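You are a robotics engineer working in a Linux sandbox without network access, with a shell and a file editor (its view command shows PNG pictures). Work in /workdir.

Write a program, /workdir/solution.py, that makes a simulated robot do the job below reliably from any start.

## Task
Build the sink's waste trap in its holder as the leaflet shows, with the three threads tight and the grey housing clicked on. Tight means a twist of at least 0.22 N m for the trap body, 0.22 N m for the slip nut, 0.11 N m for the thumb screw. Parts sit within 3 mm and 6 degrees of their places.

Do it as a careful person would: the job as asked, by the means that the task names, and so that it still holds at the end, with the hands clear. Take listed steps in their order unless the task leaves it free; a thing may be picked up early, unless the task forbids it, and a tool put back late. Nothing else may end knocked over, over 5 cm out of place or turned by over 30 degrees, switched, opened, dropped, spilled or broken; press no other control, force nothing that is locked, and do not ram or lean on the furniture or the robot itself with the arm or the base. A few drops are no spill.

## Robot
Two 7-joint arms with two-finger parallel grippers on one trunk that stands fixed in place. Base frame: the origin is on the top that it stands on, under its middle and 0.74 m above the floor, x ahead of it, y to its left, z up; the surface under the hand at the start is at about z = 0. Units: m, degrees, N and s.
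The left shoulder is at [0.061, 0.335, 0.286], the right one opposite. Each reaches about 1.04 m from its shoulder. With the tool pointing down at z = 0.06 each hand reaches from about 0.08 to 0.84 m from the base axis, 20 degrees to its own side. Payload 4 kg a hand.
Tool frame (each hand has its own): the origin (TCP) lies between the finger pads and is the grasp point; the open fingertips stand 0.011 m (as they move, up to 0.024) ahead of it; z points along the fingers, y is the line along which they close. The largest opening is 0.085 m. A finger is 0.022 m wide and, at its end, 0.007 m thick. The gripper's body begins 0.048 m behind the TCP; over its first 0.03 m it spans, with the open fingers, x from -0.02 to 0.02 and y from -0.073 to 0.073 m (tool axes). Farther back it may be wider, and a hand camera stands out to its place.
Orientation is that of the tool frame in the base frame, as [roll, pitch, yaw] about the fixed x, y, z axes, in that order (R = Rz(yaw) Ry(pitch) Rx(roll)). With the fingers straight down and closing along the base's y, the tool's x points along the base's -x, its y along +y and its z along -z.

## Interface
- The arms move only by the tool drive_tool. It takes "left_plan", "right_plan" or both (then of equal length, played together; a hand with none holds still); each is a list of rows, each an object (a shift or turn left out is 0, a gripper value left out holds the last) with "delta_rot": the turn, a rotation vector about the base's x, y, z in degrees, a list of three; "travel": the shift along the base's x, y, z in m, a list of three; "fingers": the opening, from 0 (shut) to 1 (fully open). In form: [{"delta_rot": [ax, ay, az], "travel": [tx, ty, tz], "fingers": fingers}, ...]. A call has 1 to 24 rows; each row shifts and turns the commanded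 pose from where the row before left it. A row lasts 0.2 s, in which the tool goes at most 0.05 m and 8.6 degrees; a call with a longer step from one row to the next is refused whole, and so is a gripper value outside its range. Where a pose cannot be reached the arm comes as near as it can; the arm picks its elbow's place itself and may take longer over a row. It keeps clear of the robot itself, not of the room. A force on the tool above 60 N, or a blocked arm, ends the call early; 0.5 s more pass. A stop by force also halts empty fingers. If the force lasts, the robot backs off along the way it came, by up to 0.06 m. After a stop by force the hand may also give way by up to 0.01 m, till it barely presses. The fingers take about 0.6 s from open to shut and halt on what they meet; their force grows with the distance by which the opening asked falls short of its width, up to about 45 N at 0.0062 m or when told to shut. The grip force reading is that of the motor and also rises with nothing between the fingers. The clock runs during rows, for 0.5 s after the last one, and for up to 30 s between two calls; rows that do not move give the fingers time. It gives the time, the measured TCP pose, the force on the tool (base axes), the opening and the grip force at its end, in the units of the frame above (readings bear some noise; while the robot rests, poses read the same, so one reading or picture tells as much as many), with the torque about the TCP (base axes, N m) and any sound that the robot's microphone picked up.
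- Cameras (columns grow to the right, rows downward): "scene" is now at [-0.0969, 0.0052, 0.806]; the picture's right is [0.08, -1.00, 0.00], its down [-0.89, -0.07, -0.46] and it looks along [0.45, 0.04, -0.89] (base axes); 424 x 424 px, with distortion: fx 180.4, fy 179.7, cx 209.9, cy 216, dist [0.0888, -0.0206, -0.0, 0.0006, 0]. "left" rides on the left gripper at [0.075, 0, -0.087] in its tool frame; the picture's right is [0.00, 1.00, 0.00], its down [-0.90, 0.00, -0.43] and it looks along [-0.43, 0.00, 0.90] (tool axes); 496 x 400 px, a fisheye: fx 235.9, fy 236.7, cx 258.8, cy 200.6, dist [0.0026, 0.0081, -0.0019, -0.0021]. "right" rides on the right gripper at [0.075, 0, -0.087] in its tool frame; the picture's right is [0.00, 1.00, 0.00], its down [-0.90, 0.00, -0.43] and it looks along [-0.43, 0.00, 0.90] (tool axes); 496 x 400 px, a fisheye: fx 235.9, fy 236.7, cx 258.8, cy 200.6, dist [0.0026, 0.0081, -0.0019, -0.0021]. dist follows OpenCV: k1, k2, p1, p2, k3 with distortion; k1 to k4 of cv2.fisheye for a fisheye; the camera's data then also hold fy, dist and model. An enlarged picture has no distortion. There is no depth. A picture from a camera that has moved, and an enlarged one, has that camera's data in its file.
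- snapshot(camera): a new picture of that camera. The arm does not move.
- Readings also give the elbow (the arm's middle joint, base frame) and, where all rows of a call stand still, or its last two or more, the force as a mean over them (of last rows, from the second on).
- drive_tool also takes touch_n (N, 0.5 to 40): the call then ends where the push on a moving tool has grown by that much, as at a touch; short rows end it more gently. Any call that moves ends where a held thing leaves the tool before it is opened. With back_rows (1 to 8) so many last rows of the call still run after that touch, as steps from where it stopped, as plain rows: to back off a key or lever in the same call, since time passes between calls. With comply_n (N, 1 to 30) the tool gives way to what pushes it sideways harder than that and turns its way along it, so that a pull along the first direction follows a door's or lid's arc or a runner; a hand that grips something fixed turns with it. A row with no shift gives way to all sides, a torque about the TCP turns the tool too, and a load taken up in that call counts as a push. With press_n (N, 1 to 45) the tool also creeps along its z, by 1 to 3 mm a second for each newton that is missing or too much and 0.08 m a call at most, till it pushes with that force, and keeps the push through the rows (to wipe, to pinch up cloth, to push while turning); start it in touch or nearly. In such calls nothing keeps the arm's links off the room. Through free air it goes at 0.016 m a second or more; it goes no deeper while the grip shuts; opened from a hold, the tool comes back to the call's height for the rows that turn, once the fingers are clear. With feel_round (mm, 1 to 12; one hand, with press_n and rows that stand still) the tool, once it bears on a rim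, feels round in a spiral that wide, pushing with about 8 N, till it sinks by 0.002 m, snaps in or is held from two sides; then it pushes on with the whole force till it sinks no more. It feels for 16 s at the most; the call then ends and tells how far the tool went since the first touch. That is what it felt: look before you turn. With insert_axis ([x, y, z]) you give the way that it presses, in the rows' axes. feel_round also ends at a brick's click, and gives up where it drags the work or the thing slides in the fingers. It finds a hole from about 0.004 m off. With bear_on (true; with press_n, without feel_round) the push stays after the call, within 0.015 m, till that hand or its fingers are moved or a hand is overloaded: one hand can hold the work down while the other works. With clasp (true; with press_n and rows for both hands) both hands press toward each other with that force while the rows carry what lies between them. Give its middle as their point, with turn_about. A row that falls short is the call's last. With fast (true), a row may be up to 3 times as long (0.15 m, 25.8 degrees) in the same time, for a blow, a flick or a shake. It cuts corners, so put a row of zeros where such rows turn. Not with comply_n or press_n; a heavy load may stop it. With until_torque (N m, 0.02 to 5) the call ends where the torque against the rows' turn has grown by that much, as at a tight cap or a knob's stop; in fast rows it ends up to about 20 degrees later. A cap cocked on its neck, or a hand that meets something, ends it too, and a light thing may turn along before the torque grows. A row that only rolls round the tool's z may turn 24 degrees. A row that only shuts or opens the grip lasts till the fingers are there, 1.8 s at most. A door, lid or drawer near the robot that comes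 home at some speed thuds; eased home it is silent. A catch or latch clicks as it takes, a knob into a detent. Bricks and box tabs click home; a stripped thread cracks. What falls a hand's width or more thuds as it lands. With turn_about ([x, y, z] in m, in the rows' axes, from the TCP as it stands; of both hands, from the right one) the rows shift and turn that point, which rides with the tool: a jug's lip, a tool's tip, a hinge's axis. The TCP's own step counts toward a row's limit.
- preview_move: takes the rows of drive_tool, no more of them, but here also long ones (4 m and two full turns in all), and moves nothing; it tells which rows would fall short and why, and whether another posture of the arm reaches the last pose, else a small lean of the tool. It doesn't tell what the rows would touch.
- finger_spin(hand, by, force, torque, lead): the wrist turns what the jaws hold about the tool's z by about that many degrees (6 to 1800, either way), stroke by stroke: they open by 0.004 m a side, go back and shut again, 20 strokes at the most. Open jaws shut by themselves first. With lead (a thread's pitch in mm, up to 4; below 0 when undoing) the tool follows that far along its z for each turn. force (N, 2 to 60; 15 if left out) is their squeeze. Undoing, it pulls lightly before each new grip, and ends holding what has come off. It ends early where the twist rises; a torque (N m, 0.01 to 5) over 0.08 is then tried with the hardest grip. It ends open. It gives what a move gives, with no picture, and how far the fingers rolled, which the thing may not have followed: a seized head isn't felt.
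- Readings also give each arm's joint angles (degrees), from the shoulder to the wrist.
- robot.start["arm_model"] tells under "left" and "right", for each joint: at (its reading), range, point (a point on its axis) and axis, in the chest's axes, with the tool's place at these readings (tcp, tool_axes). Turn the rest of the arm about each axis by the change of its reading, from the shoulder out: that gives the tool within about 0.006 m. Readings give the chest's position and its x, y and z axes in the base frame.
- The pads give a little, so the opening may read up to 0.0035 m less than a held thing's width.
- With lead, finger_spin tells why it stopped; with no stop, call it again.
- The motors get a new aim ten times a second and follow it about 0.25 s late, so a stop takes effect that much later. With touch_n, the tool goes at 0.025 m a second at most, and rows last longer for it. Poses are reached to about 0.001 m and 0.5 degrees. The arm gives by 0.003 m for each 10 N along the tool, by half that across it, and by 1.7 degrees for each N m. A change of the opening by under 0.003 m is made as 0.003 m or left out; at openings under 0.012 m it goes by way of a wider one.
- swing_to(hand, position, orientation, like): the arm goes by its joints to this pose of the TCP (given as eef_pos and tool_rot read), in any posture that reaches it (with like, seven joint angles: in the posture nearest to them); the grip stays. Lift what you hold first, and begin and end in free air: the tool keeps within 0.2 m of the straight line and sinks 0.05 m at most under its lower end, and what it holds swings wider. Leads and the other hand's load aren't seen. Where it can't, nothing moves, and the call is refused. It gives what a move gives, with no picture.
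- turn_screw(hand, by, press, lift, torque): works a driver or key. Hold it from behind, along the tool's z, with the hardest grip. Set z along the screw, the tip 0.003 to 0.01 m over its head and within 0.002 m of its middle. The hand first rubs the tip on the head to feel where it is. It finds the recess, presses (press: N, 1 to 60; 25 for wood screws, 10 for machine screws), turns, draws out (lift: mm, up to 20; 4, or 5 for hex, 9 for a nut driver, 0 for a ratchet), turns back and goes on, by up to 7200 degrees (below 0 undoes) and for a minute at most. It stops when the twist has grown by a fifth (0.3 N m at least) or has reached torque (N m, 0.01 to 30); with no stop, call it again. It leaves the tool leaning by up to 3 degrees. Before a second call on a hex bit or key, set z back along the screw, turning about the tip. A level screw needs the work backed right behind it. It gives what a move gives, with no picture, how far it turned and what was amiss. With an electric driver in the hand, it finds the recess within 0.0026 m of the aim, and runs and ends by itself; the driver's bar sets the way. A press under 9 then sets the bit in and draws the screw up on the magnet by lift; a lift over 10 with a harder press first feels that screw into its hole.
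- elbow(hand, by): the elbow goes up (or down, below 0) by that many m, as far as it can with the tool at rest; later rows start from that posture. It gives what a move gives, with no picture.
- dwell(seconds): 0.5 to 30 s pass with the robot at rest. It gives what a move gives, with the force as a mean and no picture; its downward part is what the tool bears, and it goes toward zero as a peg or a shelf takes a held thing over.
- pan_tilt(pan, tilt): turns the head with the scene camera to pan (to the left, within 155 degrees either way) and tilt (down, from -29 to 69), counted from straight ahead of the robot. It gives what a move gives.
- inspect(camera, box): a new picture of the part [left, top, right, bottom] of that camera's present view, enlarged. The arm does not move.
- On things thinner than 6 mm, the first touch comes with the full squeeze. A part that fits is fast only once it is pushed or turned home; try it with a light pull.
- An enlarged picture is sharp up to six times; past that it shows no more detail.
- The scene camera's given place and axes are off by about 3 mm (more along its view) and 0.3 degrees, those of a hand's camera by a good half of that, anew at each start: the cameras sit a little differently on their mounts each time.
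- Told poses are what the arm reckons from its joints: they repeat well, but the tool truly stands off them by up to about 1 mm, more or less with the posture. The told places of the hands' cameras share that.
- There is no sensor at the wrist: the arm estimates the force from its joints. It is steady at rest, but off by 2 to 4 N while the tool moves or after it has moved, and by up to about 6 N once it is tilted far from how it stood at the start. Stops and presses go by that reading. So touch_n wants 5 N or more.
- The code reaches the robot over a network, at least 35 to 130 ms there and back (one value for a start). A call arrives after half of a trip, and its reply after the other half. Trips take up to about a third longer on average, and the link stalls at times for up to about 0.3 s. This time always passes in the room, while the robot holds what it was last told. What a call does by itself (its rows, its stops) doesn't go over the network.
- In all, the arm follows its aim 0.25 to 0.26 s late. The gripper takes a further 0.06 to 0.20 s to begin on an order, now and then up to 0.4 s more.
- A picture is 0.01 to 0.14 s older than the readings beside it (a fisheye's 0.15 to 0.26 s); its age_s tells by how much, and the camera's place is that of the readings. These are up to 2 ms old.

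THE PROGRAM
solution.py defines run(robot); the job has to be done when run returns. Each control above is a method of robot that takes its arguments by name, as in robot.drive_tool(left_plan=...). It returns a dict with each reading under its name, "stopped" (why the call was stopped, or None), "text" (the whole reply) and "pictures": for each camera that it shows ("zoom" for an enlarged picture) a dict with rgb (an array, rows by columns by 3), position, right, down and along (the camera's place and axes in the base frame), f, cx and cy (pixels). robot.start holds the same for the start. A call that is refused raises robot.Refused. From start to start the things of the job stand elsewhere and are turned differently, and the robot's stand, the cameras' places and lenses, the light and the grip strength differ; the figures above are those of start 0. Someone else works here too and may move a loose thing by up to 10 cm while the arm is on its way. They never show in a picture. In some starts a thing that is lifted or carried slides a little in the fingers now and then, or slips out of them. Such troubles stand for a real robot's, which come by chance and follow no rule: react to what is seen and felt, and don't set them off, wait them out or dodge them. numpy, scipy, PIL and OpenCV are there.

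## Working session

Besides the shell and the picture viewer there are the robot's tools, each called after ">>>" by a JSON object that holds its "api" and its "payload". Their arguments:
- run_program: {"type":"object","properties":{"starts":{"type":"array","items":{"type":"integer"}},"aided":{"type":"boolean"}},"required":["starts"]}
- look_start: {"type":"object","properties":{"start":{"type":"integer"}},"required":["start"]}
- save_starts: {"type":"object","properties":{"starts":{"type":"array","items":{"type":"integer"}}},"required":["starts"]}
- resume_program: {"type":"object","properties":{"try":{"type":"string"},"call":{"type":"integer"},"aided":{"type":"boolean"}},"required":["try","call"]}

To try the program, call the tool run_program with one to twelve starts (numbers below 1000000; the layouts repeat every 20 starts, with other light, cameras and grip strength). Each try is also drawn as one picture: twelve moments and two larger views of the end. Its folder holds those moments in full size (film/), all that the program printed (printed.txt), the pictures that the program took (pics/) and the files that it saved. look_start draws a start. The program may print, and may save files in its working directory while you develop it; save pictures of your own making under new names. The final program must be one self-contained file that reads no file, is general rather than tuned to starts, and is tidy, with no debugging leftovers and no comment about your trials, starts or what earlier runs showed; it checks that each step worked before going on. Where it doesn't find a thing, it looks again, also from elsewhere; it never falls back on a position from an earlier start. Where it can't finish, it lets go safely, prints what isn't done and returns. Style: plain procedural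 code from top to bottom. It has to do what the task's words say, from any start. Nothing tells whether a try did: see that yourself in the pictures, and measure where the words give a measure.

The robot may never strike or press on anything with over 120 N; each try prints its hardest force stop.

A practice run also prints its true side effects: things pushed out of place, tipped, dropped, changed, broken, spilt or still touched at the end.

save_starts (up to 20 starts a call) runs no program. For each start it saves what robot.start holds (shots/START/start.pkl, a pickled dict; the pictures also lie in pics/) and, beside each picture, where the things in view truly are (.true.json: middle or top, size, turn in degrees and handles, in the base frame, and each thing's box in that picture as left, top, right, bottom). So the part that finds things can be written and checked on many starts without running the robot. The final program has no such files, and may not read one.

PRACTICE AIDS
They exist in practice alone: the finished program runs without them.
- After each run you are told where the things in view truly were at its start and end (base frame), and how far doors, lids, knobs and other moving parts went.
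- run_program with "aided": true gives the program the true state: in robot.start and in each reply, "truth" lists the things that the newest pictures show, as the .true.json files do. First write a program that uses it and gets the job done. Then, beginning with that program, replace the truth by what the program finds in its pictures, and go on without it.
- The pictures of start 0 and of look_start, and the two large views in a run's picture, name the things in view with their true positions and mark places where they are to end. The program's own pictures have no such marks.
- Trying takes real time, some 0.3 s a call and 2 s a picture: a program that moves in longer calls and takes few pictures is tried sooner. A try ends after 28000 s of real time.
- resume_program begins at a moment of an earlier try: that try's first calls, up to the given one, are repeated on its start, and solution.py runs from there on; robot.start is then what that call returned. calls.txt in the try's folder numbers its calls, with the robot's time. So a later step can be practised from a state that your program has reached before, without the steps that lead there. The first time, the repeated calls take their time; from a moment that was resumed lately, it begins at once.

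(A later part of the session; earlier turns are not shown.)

```bash
cd /workdir/dev && cat p5.py
```

```text
# ---------------------------------------------------------------- finding things

CELL = 1.25 * MM
TALLEST = 0.15
LOOKOUTS = ((0.14, 0.55), (0.2, 0.02), (0.36, 0.28), (0.38, -0.12), (0.2, -0.3), (0.06, 0.17), (0.06, -0.17),
            (0.45, 0.55), (0.45, -0.45), (0.12, -0.58), (0.58, 0.1))


def top_view(views, low, high, cell=CELL):
    """Pictures from one place, redrawn as a camera there would see the table if it looked straight down."""
    eye = views[-1]['pose'][:3, 3]
    xs, ys = np.arange(high[0], low[0], -cell), np.arange(high[1], low[1], -cell)
    table = np.dstack([*np.meshgrid(xs, ys, indexing='ij'), np.zeros((len(xs), len(ys)))])
    total, weight = np.zeros(table.shape, np.float32), np.zeros(table.shape[:2], np.float32)
    for view in views:
        pixels = project(view, table).astype(np.float32)
        inset = np.minimum(pixels, np.array(view['rgb'].shape[1::-1]) - 1 - pixels).min(2)
        share = np.clip(inset, 0, 20) * (view['f'][0] / 500) ** 4
        total += cv2.remap(view['rgb'], pixels, None, cv2.INTER_CUBIC) * share[..., None]
        weight += share
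    return {'pose': frame(eye, np.c_[-Y, -X, -Z]), 'f': np.full(2, eye[2] / cell), 'model': None, 'dist': None,
            'middle': (high - eye[:2])[::-1] / cell, 'rgb': np.clip(total / (weight[..., None] + 1e-9), 0, 255),
            'shown': weight > 0, 'sharp': weight > 5, 'table': table, 'cell': cell, 'boxes': ()}


def tones(rgb):
    """Brightness, redness and yellowness, all as logarithms."""
    r, g, b = np.moveaxis(np.log(rgb + 6), -1, 0)
    return np.stack([(r + g + b) / 3, r - g, g - b], -1)


def against_table(view):
    """The view's tones less those of the bare table, which are fitted as a smooth surface."""
    tone = tones(cv2.GaussianBlur(view['rgb'], (0, 0), 0.8))
    coarse, shown = tone[::8, ::8], view['shown'][::8, ::8]
    x, y, _ = np.moveaxis(view['table'][::8, ::8], -1, 0)
    wood = shown & (coarse[..., 1] > 0.03) & (coarse[..., 2] > 0.12) & (x > 0) & (x < 0.42)
    table = usual = np.median(coarse[wood], 0)
    x, y = x - x[wood].mean(), y - y[wood].mean()
    terms = np.dstack([x ** 0, x, y, x * x, x * y, y * y]).reshape(-1, 6)
    for _ in range(4):
        miss = (coarse - table) / (0.3, 0.05, 0.08)
        weighted = terms.T * (np.exp(-(miss ** 2).sum(2)) * shown).ravel()
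        normal = weighted @ terms + np.diag([0, 1, 1, 3, 3, 3]) * 3
        table = usual + (terms @ np.linalg.solve(normal, weighted @ (coarse - usual).reshape(-1, 3))).reshape(coarse.shape)
    return tone - cv2.resize(table.astype(np.float32), tone.shape[1::-1])


def disc(view, radius):
    return cv2.getStructuringElement(cv2.MORPH_ELLIPSE, (2 * round(radius / view['cell']) + 1,) * 2)


def shadow_of(view, balls):
    """The part of a top view that these balls cover."""
    cover = np.zeros(view['shown'].shape, np.uint8)
    balls = balls[view['pose'][2, 3] - balls[:, 2] > 2.5 * balls[:, 3]]
    for ball, pixel in zip(balls, project(view, balls[:, :3])):
        radius = ball[3] / MM * pixels_per_mm(view, ball[:3]) * 1.15
        cv2.circle(cover, pixel.round().astype(int).tolist(), int(radius) + 1, 1, -1)
    return cover.astype(bool)


def post_balls(posts):
    return np.vstack([np.zeros((0, 4))] + [rod((x, y, bottom), (x, y, top), radius) for x, y, radius, bottom, top in posts])


def read_table(view):
    """Adds to a top view where it shows the robot, and where anything else than the bare table."""
    view['tones'] = against_table(view)
    bright, red, yellow = np.moveaxis(view['tones'], -1, 0)
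    hue = np.hypot(red / 0.085, (yellow - 0.15 * np.minimum(bright, 0)) / 0.13)
    view['oddness'] = np.max([hue, bright / -0.7, bright / 0.45], 0) * view['shown']
    things = view['oddness'] > 1
    view['things'] = things.astype(np.float32)
    robot = [body_balls(hand) for hand in HANDS] + [post_balls(fixed_posts()[fixed_posts()[:, 4] < 0.35])]
    view['robot'] = shadow_of(view, np.vstack(robot))
    view['shore'] = cv2.distanceTransform((things | ~view['shown']).astype(np.uint8), cv2.DIST_L2, 3)
    return view


def likeness(view, shade):
    """For each pixel, how near its colour is to this shade."""
    if shade not in view:
        middle, spread = np.array(SHADES[shade], np.float32)
        near = np.exp(-0.5 * (((view['tones'] - middle) / spread) ** 2).sum(2))
        view[shade] = cv2.dilate(near * view.get('shown', True), np.ones((2, 2)))
    return view[shade]


def skin_points(view, name, pose):
    """Points spread evenly over what the view shows of the part's main solid."""
    corners, eye = SOLIDS[name][0]['corners'], view['pose'][:3, 3]
    points, areas = [], []
    for a, b in zip(corners, np.roll(corners, -1, 0)):
        out = unit(np.array([b[1] - a[1], a[0] - b[0]]))
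        for radius, height in line_points(a, b, 0.012)[0] + 0.3 * MM * out:
            ring = ring_points(radius, height, 16)[0]
            normals = (unit(ring * [1, 1, 0]) * out[0] + out[1] * Z) @ pose[:3, :3].T
            facing = (normals * unit(eye - apply(pose, ring))).sum(1) * (normals[:, 2] > -0.1)
            points.append(ring)
            areas.append(np.maximum(facing, 0) * (1.3 + normals[:, 2]) * radius * min(norm(b - a), 0.012))
    points, areas = np.vstack(points), np.concatenate(areas)
    areas = np.cumsum(areas * unhidden(apply(pose, points), eye, [(name, pose)], ()))
    return points[np.searchsorted(areas, (np.arange(32) + 0.5) / 32 * areas[-1])]


def attitudes(name):
    """The poses in which a part may rest over the origin: as it is laid out, or else any way."""
    handled = name in job['handled']
    if name in RINGS:
        leaning = [on_table(name, turn(about_z(yaw)[:, 1], tilt), 0)
                   for tilt, yaws in ((22, range(0, 360, 45)), (55, range(0, 360, 30)), (88, range(0, 180, 15))) for yaw in yaws]
        return [frame(RAIL * Z)] + [frame(), *leaning] * handled
    standing = [frame(axes=about_z(yaw)) for yaw in YAWS.get(name, [0])]
    if name in FOOTPRINTS or not (handled or name in ('body', 'screw')):
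        return standing
    lying = [on_table(name, about_y(slant) @ about_z(roll), 0) for roll in ((79, -79) if name == 'body' else (0,))
             for slant in SLANTS.get(name, (90,))[:1 + handled]]
    lying = [frame(axes=about_z(yaw)) @ pose for yaw in range(0, 360, 15) for pose in lying]
    inverted = [pose @ on_table(name, about_y(180), 0) for pose in standing if name not in END_MARKS]
    return lying + handled * (inverted + standing * (name != 'screw'))


def resting_freedoms(name, pose):
    if abs(pose[2, 2]) > (0.7 if name in RINGS else 0.9):
        return slides(X, Y) + (tilts(Z) if name in YAWS else [])
    return slides(X, Y) + (tilts(Z, pose[:3, 2]) if name == 'body' else tilts(Z))


def colour_match(view, name, pose, shifts):
    pixels = project(view, apply(pose, skin_points(view, name, pose)) + shifts[:, None])
    colour = sample(likeness(view, COLOURS[name]), pixels).mean(1)
    if name == 'holder':
        pixels = project(view, apply(pose, ring_points(0.039, 0.012, 24)[0]) + shifts[:, None])
        colour *= np.minimum(3 * sample(likeness(view, 'brown'), pixels).mean(1), 1)
    return colour


def outline(view, name, pose):
    """The convex outline of the part in a view, in pixels."""
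    return cv2.convexHull(project(view, rim_points(name, pose)).astype(np.float32))[:, 0]


def share_around(view, mask, name, pose, shifts):
    """How much of the picture just around the part lies in a mask."""
    corners, middle = outline(view, name, pose), middle_of(name, pose)
    ends = np.roll(corners, -1, 0)
    lengths = np.cumsum(np.linalg.norm(ends - corners, axis=1))
    marks = (np.arange(24) + 0.5) / 24 * lengths[-1]
    k = np.searchsorted(lengths, marks)
    along = unit(ends - corners)[k]
    halo = ends[k] - along * (lengths[k] - marks)[:, None]
    halo += np.c_[along[:, 1], -along[:, 0]] * 6 * pixels_per_mm(view, middle * [1, 1, 0])
    moves = project(view, middle + shifts) - project(view, middle)
    return sample(mask, halo + moves[:, None]).mean(1)


def match(view, name, pose, shifts, blur):
    """How well colour, edges and surroundings fit the part at each of these shifts."""
    crowded = share_around(view, view['things'], name, pose, shifts)
    scores = np.sqrt(colour_match(view, name, pose, shifts)) * (1 - 0.7 * crowded)
    best = np.argsort(-scores)[:400]
    edges = np.zeros(len(shifts))
    edges[best] = edge_match(view, name, pose, shifts[best], blur, spacing=4 * MM)
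    return scores * edges


def judged(view, name, pose):
    """A pose near this one that matches the top view best, as (score, name, pose)."""
    pose = refine([view], name, pose, resting_freedoms(name, pose), slack=3.0)[1]
    if name == 'holder':
        pose = frame(pose[:3, 3], about_z(wrap(heading(pose[:3, 0]), 60)))
    return match(view, name, pose, np.zeros((1, 3)), 1.0)[0] / USUAL_MATCH[name], name, pose


def covered(view, margin):
    """The part of a top view that the known things cover."""
    cover = np.zeros(view['shown'].shape, np.uint8)
    for name, pose in job['poses'].items():
        if name in FOOTPRINTS:
            cover |= shadow_of(view, post_balls(part_posts(name, pose)))
        else:
            cv2.fillConvexPoly(cover, outline(view, name, pose).round().astype(np.int32), 1)
    return cv2.dilate(cover, disc(view, margin)).astype(bool)


def sightings(view, name, anywhere=False):
    """The places where the top view may show the part, as (score, name, pose); anywhere, also on other things."""
    size = 2 * round(radius_of(name) / view['cell']) + 1
    known = covered(view, 3 * MM) & (not anywhere)
    share = cv2.blur(likeness(view, COLOURS[name]) * ~known, (size, size))
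    hidden = cv2.erode(view['robot'].astype(np.uint8), disc(view, 0.025)) | known | ~view['sharp']
    likely = (share > LEAST_SHARE.get(name, 0.17)) & (view['shore'] * view['cell'] < 0.04) & (hidden == 0)
    step = 2 if name == 'screw' else 3
    spots = view['table'][::step, ::step].reshape(-1, 3)
    pixels = project(view, spots + min(height_of(name) / 2, 0.028) * Z)
    spots = spots[(sample(likely.astype(np.float32), pixels) > 0.5) & in_picture(view, pixels) & (spots[:, 0] < 0.68)]
    taken = [(*place[:2], 0.015) for doubted, place in job['doubts'] if doubted == name]
    for x, y, radius in taken + list(job['bystanders'][:, :3]) * (name in job['last_seen']):
        spots = spots[np.hypot(spots[:, 0] - x, spots[:, 1] - y) > radius]
    patches = np.unique((spots / 0.2).round(), axis=0, return_inverse=True)[1].ravel()
    rough = []
    for patch in np.unique(patches):
        middle = spots[patches == patch].mean(0)
        for attitude in attitudes(name):
            pose, shifts = shifted(attitude, middle), spots[patches == patch] - middle
            scores = match(view, name, pose, shifts, 1.7)
            rough += [(scores[k], shifted(pose, shifts[k])) for k in np.argsort(-scores)[:40:3]]
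    chosen = []
    for _, pose in sorted(rough, key=first, reverse=True):
        if len(chosen) < 6 and all(norm((pose - p)[:3] * [0.02, 0.02, 0.02, 1]) > 0.012 for p in chosen):
            chosen.append(pose)
    return [judged(view, name, pose) for pose in chosen]


def identify(view):
    """Looks in a top view for everything whose place is not known; the surest finds come first."""
    for least, later in ((0.8, ['tube', 'screw']), (0.56, ['tube', 'screw']), (0.56, [])):
        found = [option for name in missing() if name not in later for option in sightings(view, name)]
        for score, name, pose in sorted(found, key=first, reverse=True):
            if score > least and name in missing() and thing_of_its_own(view, name, pose, score):
                job['poses'][name] = pose
                job['unproven'].add(name)


def thing_of_its_own(view, name, pose, score):
    """Whether a find is more than a known thing seen again; a sure one may stand in front of another."""
    known = np.vstack([fixed_posts(), *[part_posts(*thing) for thing in job['poses'].items()]])
    in_front = score > 0.7 and gap_to_posts(part_balls(name, pose), known) > 0
    return share_under(view, covered(view, MM), name, pose) < (0.65 if in_front else 0.4)


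def share_under(view, mask, name, pose):
    return sample(mask.astype(np.float32), project(view, apply(pose, skin_points(view, name, pose)))).mean()


def missing():
    return [name for name in USUAL_MATCH if name not in job['poses'] and name not in held_names()]


def rail_posts():
    """The thin rest of the rings, which lies along the line through them."""
    places = [job['poses'][name][:3, 3] for name in RINGS if name in job['poses'] and name not in job['handled']]
    if len(places) == 3:
        along = unit(places[2] - places[0])
        line = np.linspace(places[0] - 0.027 * along, places[2] + 0.027 * along, 22)
        job['rail'] = np.array([(x, y, 0.011, 0, RAIL) for x, y, _ in line])
    return job['rail']


def strange_things(view):
    """Where a top view shows any thing, and where one that is neither known nor a mere shadow."""
    things = cv2.morphologyEx(view['things'], cv2.MORPH_OPEN, disc(view, 2.5 * MM))
    things = cv2.morphologyEx(things, cv2.MORPH_CLOSE, disc(view, 6 * MM)).astype(np.uint8)
    _, holes, sizes, _ = cv2.connectedComponentsWithStats(1 - things)
    things |= (sizes[:, cv2.CC_STAT_AREA] * view['cell'] ** 2 < 0.004)[holes]
    view['known'] = view.get('known', view['robot']) | covered(view, 6 * MM) | shadow_of(view, post_balls(rail_posts()))
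    patches = ndimage.label(cv2.morphologyEx(things * ~view['known'], cv2.MORPH_OPEN, disc(view, 5 * MM)))[0]
    plain = cv2.erode((view['oddness'] > 1.45).astype(np.uint8), disc(view, 2.5 * MM))
    return things, np.isin(patches, np.setdiff1d(patches[plain > 0], 0)).astype(np.uint8)


def clutter_in(view):
    """Whatever else is on the table, as posts that are as tall as the picture allows.

    A large white sheet is a leaflet on its stand, which slopes away from its near edge.
    """
    things, strange = strange_things(view)
    large = cv2.morphologyEx(strange * (likeness(view, 'blue') < 0.1), cv2.MORPH_OPEN, disc(view, 0.05))
    leaflet = cv2.dilate(large, disc(view, 0.025)) > 0
    x = view['table'][..., 0]
    near_edge = np.maximum.accumulate(np.where(strange, -1, x)[::-1], 0)[::-1]
    tallest = np.where(leaflet, 0.005 + 1.6 * (x - near_edge), TALLEST)
    room = (cv2.dilate(things, disc(view, 4 * MM)) | ~view['shown']).astype(np.float32)
    inland = cv2.distanceTransform(strange, cv2.DIST_L2, 3) * view['cell']
    posts = []
    for step, zone in ((7, inland < 0.04), (28, inland > 0.03)):
        cells = (strange * zone * (x > 0) * (x < 0.75))[::step, ::step] > 0
        feet, heights = view['table'][::step, ::step][cells], np.arange(0.006, 0.28, 0.006)
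        filled = sample(room, project(view, feet[:, None] + heights[:, None] * Z)) > 0.5
        tops = np.minimum(0.006 + 0.006 * np.cumprod(filled, axis=1).sum(1), tallest[::step, ::step][cells])
        size = np.full(len(feet), 0.75 * step * view['cell'])
        posts.append(np.c_[feet[:, :2], size, 0 * size, tops])
    return np.vstack(posts)


def held_names():
    return [grip['name'] for grip in job['load'].values()]


def recheck(view):
    """Forgets the loose things that a top view shows to have left their places."""
    for name, pose in list(job['poses'].items()):
        if name != 'holder' and not in_trap(name):
            del job['poses'][name]
            hidden = share_under(view, covered(view, MM) | view['robot'] | ~view['sharp'], name, pose) > 0.3
            if hidden or judged(view, name, pose)[0] > 0.5:
                job['poses'][name] = pose
            else:
                job['last_seen'][name] = pose[:3, 3]


def survey():
    """Looks the whole table over with the head camera."""
    for hand in HANDS:
        park(hand)
    act('pan_tilt', pan=0, tilt=63)
    wide = snapshot('scene')
    job['head_axes'] = wide['told'][:3, :3]
    tiles = [enlarge('scene', [(x + a, y + b, 0) for a in (-0.21, 0.21) for b in (-0.2, 0.2)], wide)
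             for x in (0.1, 0.48) for y in (-0.46, -0.1, 0.26, 0.6)]
    view = job['overview'] = read_table(top_view([wide, *tiles], np.array([-0.15, -0.85]), np.array([0.85, 0.9])))
    recheck(view)
    identify(view)
    job['clutter'] = clutter_in(view)
    return view


def visit(hands, tools):
    """Takes an empty hand to the first of these tool poses that has room; gives that hand, or None."""
    for tool in tools:
        for hand in hands:
            room, joints = posture(hand, [tool], tool_balls(hand), obstacles(), joints_of(hand))
            if room > 0.01 and hand not in job['load']:
                travel(hand, joints, tool)
                return hand
    return None


def look_from_above(spot, heights, back=0.0):
    """Takes a hand's camera over a spot of the table, or that far back from it; gives that hand, or None."""
    tools = [frame([*spot[:2], height] - downward(yaw) @ (CAMERA_MOUNT - back * X), downward(yaw))
             for height in heights for yaw in (0, 45, -45, 90, -90, 135, -135, 180)]
    return visit(sorted(HANDS, key=lambda h: norm((shoulder(h) - spot)[:2])), tools)


def look_down(spot):
    """Looks at a piece of the table with a hand camera, for what the head cannot see; gives the view, if any."""
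    spot = np.array([*spot[:2], 0])
    hand = look_from_above(spot, (0.42,))
    if not hand:
        return None
    views = [snapshot(hand), enlarge(hand, [spot + (a, b, 0) for a in (-0.2, 0.2) for b in (-0.2, 0.2)])]
    view = read_table(top_view(views, spot[:2] - 0.33, spot[:2] + 0.33))
    view['sharp'] &= np.abs(view['table'] - spot).max(2) < 0.23
    identify(view)
    job['clutter'] = clutter_in(job['overview'])
    return view
```

```bash
cd /workdir/dev && cat p6.py
```

```text
# ---------------------------------------------------------------- looking closely

# The share of a thing's edges that a close-up must show for it to count as seen.
LEAST_FIT = {'holder': 0.6, 'block': 0.4, 'cup': 0.5, 'seal': 0.62, 'tube': 0.52, 'body': 0.42, 'pipe': 0.56,
             'washer': 0.65, 'nut': 0.5, 'housing': 0.6, 'gasket': 0.62, 'strainer': 0.68, 'screw': 0.48}
CLOSE_HEIGHTS = (0.24, 0.3, 0.38, 0.45)


def good_fit(name, quality):
    return quality > LEAST_FIT[name] - 0.015 * job['setbacks']


def close_up(hand, *things, margin=8 * MM):
    """An enlarged picture of these (name, pose) things from a hand camera."""
    balls = np.vstack([part_balls(name, pose) for name, pose in things])
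    view = enlarge(hand, (balls[:, None, :3] + around(0, 5 * MM + margin)).reshape(-1, 3))
    view['tones'] = tones(cv2.GaussianBlur(view['rgb'], (0, 0), 1.0)) - job['lens'][hand]['table']
    view['boxes'] = finger_boxes(hand)
    return view


def close_up_from_aside(hand, *things, margin):
    """The same picture from a hand's width to one side, if there is room; the hand then comes back."""
    here = tool_of(hand)
    for side in (0.06, -0.06):
        aside = shifted(here, side * here[:3, 1] + 0.01 * Z)
        room, _ = posture(hand, [here, aside], tool_balls(hand), obstacles(), joints_of(hand))
        if room > 8 * MM and not move(hand, aside, 0.015, rest=3):
            view = close_up(hand, *things, margin=margin)
            move(hand, here, 0.015, rest=3)
            return [view]
    return []


def neighbours(name, pose):
    """The other things that may hide some of a part."""
    held = [(grip['name'], tool_of(hand) @ grip['held']) for hand, grip in job['load'].items()]
    return [(n, p) for n, p in [*job['poses'].items(), *held]
            if n not in (name, 'holder') and norm((middle_of(n, p) - middle_of(name, pose))[:2]) < 0.09]


def best_fit(views, name, starts, shifts, freedoms, others=(), possible=lambda pose: True):
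    """Searches from these poses over these shifts and refines; gives the share that matched and the pose."""
    def refined(start, slack):
        quality, pose = refine(views, name, start, freedoms(name, start), others, slack)
        return quality if possible(pose) and has_colour(views[0], name, pose, others) else 0.0, pose

    rough = sorted((best_shift(views, name, start, shifts, others) for start in starts), key=first)
    best = max((refined(pose, slack) for _, pose in rough[-4 - len(starts) // 5:] for slack in (1.5, 0.6)), key=first)
    for change in np.vstack([step * np.array(freedoms(name, best[1])) for step in (2, -2)]):
        best = max(best, refined(nudged(best[1], change, middle_of(name, best[1])), 0.8), key=first)
    return best


def all_freedoms(name, pose):
    return slides(X, Y, Z) + tilts(*pose[:3, :2 + (name in YAWS)].T)


def buried(name, pose, others):
    """Whether a part in this pose would lie in the table or in other things."""
    corners = SOLIDS[name][0]['corners']
    profile = np.vstack([line_points(a, b, 3 * MM)[0] for a, b in zip(corners, np.roll(corners, -1, 0))])
    points = apply(pose, np.vstack([ring_points(radius, height, 16)[0] for radius, height in profile]))
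    inside = within_things(points, [*others, ('holder', job['poses']['holder'])]).mean()
    return points[:, 2].min() < -2.5 * MM or inside > (0.2 if name in RINGS else 0.07)


def in_plain_sight(view, name, pose, others):
    return len(visible_edges(view, name, pose, others)[0]) > 0.5 * len(visible_edges(view, name, pose)[0])


def has_colour(view, name, pose, others=()):
    """Whether a ring shows its colour at this pose; the other parts shine too much for such a test."""
    if name not in RINGS:
        return True
    points = apply(pose, skin_points(view, name, pose))
    points = points[unhidden(points, view['pose'][:3, 3], others, view['boxes'])]
    return len(points) > 3 and sample(likeness(view, COLOURS[name]), project(view, points)).mean() > 0.08


def stands_out(view, name, pose):
    """Whether a part shows its colour within its outline and not around it."""
    mask, here = likeness(view, COLOURS[name]), np.zeros((1, 3))
    return colour_match(view, name, pose, here)[0] - share_around(view, mask, name, pose, here)[0] > 0.42


def marks_match(view, name, pose):
    """How plainly the view shows the marks of a lying tube's upper end."""
    points, ways = map(np.vstack, zip(*[line_points(a, b, MM) for a, b in END_MARKS[name]]))
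    products = gradients(view, 0.3 * pixels_per_mm(view, pose[:3, 3]))
    strength = np.array([edge_strength(products, *edge_normals(view, pose, points + slip * MM * Z, ways))
                         for slip in np.arange(-2, 2.1, 0.5)])
    return (strength / (strength + 5)).mean(1).max()


def right_way_round(view, name, pose):
    if name not in END_MARKS or attitude_of(pose) != 90:
        return pose
    twin = nudged(pose, np.r_[0, 0, 0, 180 * Z], middle_of(name, pose))
    return max(pose, twin, key=lambda option: marks_match(view, name, option))


def accept(view, name, quality, pose, expected):
    """Takes a fit as the thing's place if it is good enough; if not, the place where it was expected is in doubt."""
    if name == 'screw' and stands_out(view, name, pose):
        # The screw mirrors the table, so its edges may be faint.
        quality += 0.15
    if not good_fit(name, quality):
        job['doubts'].append((name, expected))
        raise Setback(f'the {name} is not where it was seen')
    job['poses'][name] = pose
    job['unproven'].discard(name)
    return pose


def look_at(hand, name):
    """Measures a loose thing from near by; if it is not where it was, its place is forgotten."""
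    pose = job['poses'].pop(name)
    middle = job['last_seen'][name] = middle_of(name, pose)
    spins = (-20, -10, 0, 10, 20) if name in YAWS or attitude_of(pose) == 90 else (0,)
    starts = [nudged(pose, np.r_[0, 0, 0, spin * Z], middle) for spin in spins]
    view = close_up(hand, (name, pose), margin=0.016)
    fit = best_fit([view], name, starts, lattice(X, Y, 0.014, 1.4 * MM), resting_freedoms, neighbours(name, pose))
    return accept(view, name, *fit, middle)


def fallen_fit(views, name, spot, floors, others):
    """The pose of a part that rests on one of these floors near a spot, or leans on something there."""
    def possible(pose):
        return not buried(name, pose, others) and any(in_plain_sight(view, name, pose, others) for view in views)

    def fit(starts, shifts):
        return best_fit(views, name, starts, shifts, all_freedoms, others, possible)

    best = fit([shifted(attitude, [*spot[:2], floor]) for attitude in attitudes(name) for floor in floors],
               lattice(X, Y, 0.026, 1.4 * MM))
    for _ in range(3):
        if name in job['handled'] and best[0] < LEAST_FIT[name] + 0.15:
            changes = job['chance'].normal([0, 0, 3 * MM, 0, 0, 0], [0, 0, 6 * MM, 9, 9, 9], (30, 6))
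            starts = [nudged(best[1], change, middle_of(name, best[1])) for change in changes]
            best = max(best, fit(starts, lattice(X, Y, 8 * MM, MM)), key=first)
    return best


def study(name, floors=(0,)):
    """Looks from two sides at a thing that was only seen from afar, to tell whether it is that and how it lies."""
    pose, views = job['poses'][name], []
    middle = middle_of(name, pose)
    with suppress(Setback):
        for back in (0, 0.08):
            hand = look_from_above(middle, np.array(CLOSE_HEIGHTS) + floors[0], back)
            views += [close_up(hand, (name, pose), margin=0.028)] if hand else []
    del job['poses'][name]
    if views:
        quality, pose = fallen_fit(views, name, middle, floors, neighbours(name, pose))
        with suppress(Setback):
            accept(views[0], name, quality, right_way_round(views[0], name, pose), middle)


def follow_up(name, view):
    """Studies what a top view shows of a lost thing: the find in it, or else its best faint likenesses."""
    lost = name in job['last_seen'] or name in job['handled']
    if lost and name in job['poses']:
        study(name)
    if lost and view and name in missing():
        for score, _, pose in sorted(sightings(view, name, anywhere=True), key=first, reverse=True)[:2]:
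            if score > 0.3 and name in missing():
                job['poses'][name] = pose
                study(name)


def search(name):
    """Looks for a thing where it was last seen, with the head, among what was taken for others, then elsewhere."""
    if name in job['last_seen']:
        follow_up(name, look_down(job['last_seen'][name]))
    if name in missing():
        follow_up(name, survey())
    if name not in RINGS:
        study_trap(name)
    for spot in LOOKOUTS[:2]:
        if name in missing():
            follow_up(name, look_down(spot))
    for suspect in sorted(job['unproven'] - {'holder', *RINGS}):
        if name in missing() and name not in RINGS and suspect in job['poses']:
            place = middle_of(suspect, job['poses'][suspect])
            study(suspect)
            if suspect in missing():
                follow_up(name, look_down(place))
    for spot in LOOKOUTS[2:]:
        if name in missing():
            follow_up(name, look_down(spot))


def left_at_trap(name):
    return name in STEPS and name in job['last_seen'] and near_axis(job['last_seen'][name], 0.06)


def study_trap(name):
    """Looks whether a part that was lost at the trap lies on it askew."""
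    if name in missing() and left_at_trap(name):
        meets = step_of(name)['meets']
        job['poses'][name] = on_axis(meets)
        study(name, meets - np.array([0, 0.01, 0.02]))


def look_where_left(name):
    """Looks whether a lost part is on the trap or in the block, if it was last seen there."""
    place = job['last_seen'][name]
    if left_at_trap(name):
        with suppress(Setback):
            look_in_trap(stand_over_trap(name), name)
        if name in RINGS:
            study_trap(name)
    elif name == 'screw' and 'block' in job['poses'] and norm((place - job['poses']['block'][:3, 3])[:2]) < 0.04:
        hand = look_from_above(place, CLOSE_HEIGHTS)
        if hand:
            job['poses'][name] = frame(job['poses']['block'][:3, 3] + SCREW_IN_BLOCK * Z)
            look_at(hand, name)


def locate(name):
    if name in missing() and name in job['last_seen']:
        with suppress(Setback):
            look_where_left(name)
    if name in missing():
        search(name)
    if name in missing():
        job['doubts'].clear()
        job['handled'].add(name)
        raise Setback(f'the {name} is nowhere to be seen')


def fit_held(view, grip):
    """Measures how a part sits in the fingers, where it may have slid or turned."""
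    name, tool = grip['name'], tool_of(grip['hand'])
    pose, (x, y, z) = tool @ grip['held'], tool[:3, :3].T
    freedoms = all_freedoms(name, pose)
    shifts, turns = lattice(x, z, 0.014, 1.2 * MM), [tip * y for tip in (0, -7, 7, -15, 15, -25, 25)]
    if name in RINGS:
        shifts = lattice(x, y, 3 * MM, 0.75 * MM)
        turns = [droop * x + tip * y for droop in range(-32, 33, 8) for tip in (-10, 0, 10)]
    elif name == 'screw' and angle_between(pose[:3, 3] - view['pose'][:3, 3], -pose[:3, 2]) < 20:
        # Seen end-on, the small head tells neither its tilt nor its distance.
        freedoms, shifts, turns = slides(X, Y), lattice(X, Y, 8 * MM, 1.2 * MM), turns[:1]
    pads = apply(tool, (tip_reach(grip['width']) - (2 if name in RINGS else 8) * MM) * Z)
    starts = [nudged(pose, np.r_[0, 0, 0, twist], pads) for twist in turns]
    near = max((refine([view], name, pose, freedoms, (), slack) for slack in (1.5, 0.6)), key=first)
    far = best_fit([view], name, starts, shifts, lambda *_: freedoms)
    quality, pose = far if far[0] > near[0] + 0.03 else near
    if not good_fit(name, quality):
        raise Setback(f'the {name} cannot be made out in the fingers')
    grip['held'] = inverse(tool) @ pose
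    return pose


def solve_mount(seen):
    """The camera's offset on its mount and the holder's place that agree best with these views of it."""
    rows, values = [np.eye(8)[:6] / np.array([2.5 * MM] * 3 + [0.005] * 3)[:, None]], [np.zeros(6)]
    for told, point in seen:
        axes, ray = told[:3, :3], unit(told[:3, :3] @ point)
        weight = (np.eye(3) - 0.75 * np.outer(ray, ray)) / (0.2 * MM)
        rows.append(weight @ np.c_[axes, axes @ np.cross(np.eye(3), point).T, -X, -Y])
        values.append(weight @ (height_of('holder') * Z - apply(told, point)))
    best = np.linalg.lstsq(np.vstack(rows), np.concatenate(values), rcond=None)[0]
    return frame(best[:3], turn(np.degrees(best[3:6]))), best[6:]


def calibrate(hand):
    """Finds how a hand's camera really sits, by looking at the holder from several sides."""
    holder, seen = job['poses']['holder'], []
    for yaw, height in ((-120, 0.17), (-120, 0.08), (0, 0.08), (0, 0.17), (120, 0.17), (120, 0.08)):
        tools = [frame(holder[:3, 3] + (height + lift) * Z, downward(yaw + spin))
                 for lift in (0, 0.04) for spin in (0, 30, -30)]
        if visit([hand], tools):
            view = close_up(hand, ('holder', frame(holder[:3, 3])), margin=0)
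            starts = [holder @ frame(axes=about_z(spin)) for spin in (-6, 0, 6)]
            quality, pose = best_fit([view], 'holder', starts, lattice(X, Y, 0.014, 1.4 * MM),
                                     lambda *_: slides(X, Y, Z) + tilts(Z), neighbours('holder', holder))
            if good_fit('holder', quality):
                seen.append((view['told'], apply(inverse(view['pose']) @ pose, height_of('holder') * Z)))
                holder = frame(pose[:3, 3] * [1, 1, 0], pose[:3, :3])
    if len(seen) < 3:
        raise Setback('the holder cannot be made out from near by')
    job['mount'][hand], place = solve_mount(seen)
    return frame([*place, 0], holder[:3, :3])


def get_bearings():
    """Finds everything, then measures the holder with both hands and corrects the head's view by it."""
    locate('holder')
    for spot in LOOKOUTS[:2]:
        if missing():
            look_down(spot)
    holders = [calibrate(hand) for hand in HANDS]
    shift = np.mean(holders, 0)[:3, 3] - job['poses']['holder'][:3, 3]
    eye = job['overview']['pose']
    for name, pose in job['poses'].items():
        if judged(job['overview'], name, pose)[0] > 0.56:
            job['poses'][name] = shifted(pose, shift)
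    job['poses']['holder'] = frame(np.mean(holders, 0)[:3, 3], about_z(wrap(heading(holders[0][:3, 0]), 60)))
    job['mount']['scene'] = frame(shift @ job['head_axes'])
    job['overview'].update(pose=shifted(eye, shift), table=job['overview']['table'] + shift)
    job['clutter'] = job['bystanders'] = clutter_in(job['overview'])


# ---------------------------------------------------------------- taking and putting down

def creep(hand, pose, touch=8, step=5 * MM):
    """Goes slowly to a pose; gives how far short of it a touch stopped the hand."""
    stopped = move(hand, pose, step, touch_n=touch)
    if hand in job['load'] and not holding(hand):
        raise Setback(f"the {job['load'][hand]['name']} has slipped out")
    return norm(pose[:3, 3] - tool_of(hand)[:3, 3]) if stopped else 0.0


def holding(hand):
    width = job['load'][hand]['width']
    return max(width - 5 * MM, 1.5 * MM) < width_of(hand) < width + 6 * MM


def reach_in(hand, tool):
    """Brings open fingers down around a part."""
    if creep(hand, backed(tool, 5 * MM), touch=10):
        raise Setback('something is in the way of the fingers')
    settle(hand, backed(tool, 4 * MM), 0.5 * MM)
    if creep(hand, tool, touch=7, step=2 * MM) > 2.5 * MM:
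        raise Setback('something is under the fingertips')


def squeeze(grip):
    set_fingers(grip['hand'], max(grip['width'] - 0.01, 0))


def prepare_fingers(hand, width):
    """Sets the empty fingers, after rising clear of whatever lies between or beside them."""
    if gap_to_posts(placed(tool_of(hand), gripper_balls(width)), obstacles()) < 5 * MM:
        creep(hand, backed(tool_of(hand), 0.06), touch=15)
    set_fingers(hand, width)


def approach(grip):
    """Takes the open hand to a part, measures the part, and gives the tool's pose for the grip."""
    hand, name = grip['hand'], grip['name']
    planned = job['poses'][name] @ inverse(grip['held'])
    prepare_fingers(hand, opening_for(grip['width']))
    travel(hand, grip['joints'], backed(planned))
    pose = look_in_trap(hand, name) if in_trap(name) and job['poses'][name][2, 2] > 0.99 else look_at(hand, name)
    if attitude_of(pose) == 90:
        return pose @ inverse(grip['held'])
    options = [tool for tool, _ in grips_on(name, pose, heading(-planned[2, [2, 0]]))]
    return min(options, key=lambda tool: norm(tool[:3, :3] - planned[:3, :3]))


def pick_up(grip):
    hand, name = grip['hand'], grip['name']
    tool = approach(grip)
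    job['handled'].add(name)
    reach_in(hand, tool)
    squeeze(grip)
    tool, pose = tool_of(hand), job['poses'].pop(name)
    if name in RINGS and attitude_of(pose) == 0:
        # The pinch levels the ring and draws it up against the outer finger.
        middle = apply(tool, tip_reach(grip['width']) * Z + (width_of(hand) / 2 - radius_of(name) - 0.3 * MM) * Y)
        pose = frame([*middle[:2], max(wall_point(name, pose, tool[:3, :3])[2], middle[2] - 2 * MM)])
    job['load'][hand] = dict(grip, held=inverse(tool) @ pose)
    if not holding(hand):
        raise Setback(f'the fingers did not get hold of the {name}')
    lift_clear(hand)
    if not holding(hand):
        raise Setback(f'the {name} has slipped out')


def lift_clear(hand):
    """Lifts a held part out of whatever it may be in, and goes on along the way that the hand came."""
    grip = job['load'][hand]
    balls = part_balls(grip['name'], tool_of(hand) @ grip['held'])
    posts = obstacles()[len(fixed_posts()):]
    below = np.hypot(*(posts[:, :2] - balls[:, :2].mean(0)).T) < posts[:, 2] + 0.005
    rise = max(posts[below, 4].max(initial=0) + 6 * MM - (balls[:, 2] - balls[:, 3]).min(), 0)
    away = backed(tool_of(hand), max(0.02, 0.06 - rise))
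    if move(hand, shifted(tool_of(hand), rise * Z), 0.008) or move(hand, shifted(away, rise * Z), 0.012, rest=2):
        raise Setback(f"the {grip['name']} could not be lifted")


def let_go(hand, rise=APPROACH):
    """Opens the fingers and backs off; the part is taken to stay where it was held."""
    grip = job['load'].pop(hand)
    pose = job['poses'][grip['name']] = tool_of(hand) @ grip['held']
    job['last_seen'][grip['name']] = pose[:3, 3]
    set_fingers(hand, opening_for(grip['width']))
    move(hand, backed(tool_of(hand), rise), 0.012, rest=3)


def stood_upright(pose, place):
    return frame(place, aligning(pose[:3, 2], Z) @ pose[:3, :3])


def laid_down(name, pose, axis, middle):
    return on_table(name, aligning(pose[:3, 2], axis) @ pose[:3, :3], middle * [1, 1, 0])


def put_down(hand):
    """Puts a held part on a free spot of the table, or the screw in its block."""
    grip = job['load'][hand]
    name = grip['name']
    if name == 'screw':
        locate('block')
    room, target, joints = plan_put_down(grip, tool_of(hand)[:3, 3] * [1, 1, 0])
    if room < 1.5 * MM:
        raise Setback(f'there is no room to put the {name} down')
    in_block = name == 'screw' and attitude_of(target) == 0
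    travel(hand, joints, shifted(target, (0.05 if in_block else 0.04) * Z) @ inverse(grip['held']))
    if in_block:
        target = frame(look_at(hand, 'block')[:3, 3] + SCREW_IN_BLOCK * Z, target[:3, :3])
    pose = fit_held(close_up(hand, (name, tool_of(hand) @ grip['held']), margin=0.014), grip)
    if attitude_of(target) == 0:
        target = stood_upright(pose, target[:3, 3])
    else:
        target = laid_down(name, pose, target[:3, 2], middle_of(name, target))
    tool = target @ inverse(grip['held'])
    settle(hand, shifted(tool, (0.02 if in_block else 0.012) * Z), step=0.008)
    short = creep(hand, shifted(tool, -3 * MM * Z), touch=6, step=2 * MM)
    if in_block and short > 8 * MM:
        feel_for_hole(hand)
        short = creep(hand, shifted(tool_of(hand), (tool[2, 3] - tool_of(hand)[2, 3] - 3 * MM) * Z), 6, 2 * MM)
    if short > 8 * MM:
        raise Setback(f'something is in the way under the {name}')
    let_go(hand)
    pose = job['poses'][name]
    if attitude_of(target) == 0:
        job['poses'][name] = stood_upright(pose, [*pose[:2, 3], target[2, 3]])
    else:
        axis = -Z if attitude_of(target) == 180 else pose[:3, 2] * [1, 1, 0]
        job['poses'][name] = laid_down(name, pose, axis, middle_of(name, pose))
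    if attitude_of(target) == 90:
        study(name)
    else:
        look_at(hand, name)


def feel_for_hole(hand):
    drive(hand, [{}] * 3, press_n=8, feel_round=4, insert_axis=[0, 0, -1])


def regrip(name):
    """Takes a part and puts it down in a better way; if it is boxed in, a neighbour is moved instead."""
    place = job['poses'][name][:3, 3]
    loose = [n for n in ORDER if n in job['poses'] and n not in RINGS and not in_trap(n)]
    for candidate in sorted({name, *loose}, key=lambda n: norm(job['poses'][n][:3, 3] - place)):
        grip = plan_regrip(candidate, obstacles(candidate)) if norm(job['poses'][candidate][:3, 3] - place) < 0.15 else None
        if grip:
            pick_up(grip)
            return put_down(grip['hand'])
    job['doubts'].append((name, middle_of(name, job['poses'].pop(name))))
    raise Setback(f'no hand can get at the {name}')


def fetch(name):
    """Gets a part into a hand, upright and held from above; gives the grip."""
    for _ in range(5):
        for hand, grip in list(job['load'].items()):
            if grip['name'] == name and lean_of(grip['held']) < 28:
                return grip
            put_down(hand)
        locate(name)
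        grips = direct_grips(name, job['poses'][name], obstacles(name, *(job['built'] if in_trap(name) else ())))
        if grips:
            pick_up(grips[0])
        else:
            regrip(name)
    raise Setback(f'the {name} could not be taken from above')


def withdraw():
    """After a setback, takes the hands out of the work; a part that is still held stays in its hand."""
    for hand in sorted(HANDS, key=lambda h: h == job['steadying']):
        tool = tool_of(hand)
        try:
            if hand in job['load'] and not holding(hand):
                grip = job['load'].pop(hand)
                job['last_seen'][grip['name']] = (tool @ grip['held'])[:3, 3]
            if hand in job['load']:
                if gap_to_posts(placed(tool, tool_balls(hand)), obstacles()) < 0.01 or tool[2, 3] < 0.1:
                    lift_clear(hand)
            elif hand == job['steadying']:
                release_housing()
            elif tool[2, 3] < 0.3:
                set_fingers(hand, min(width_of(hand) + 0.008 * (job['now'][hand + '_gripper_force'] > 5), 0.085))
                creep(hand, backed(tool, 0.06), touch=15)
        except Setback as trouble:
            print(f'While backing off: {trouble}.')
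```

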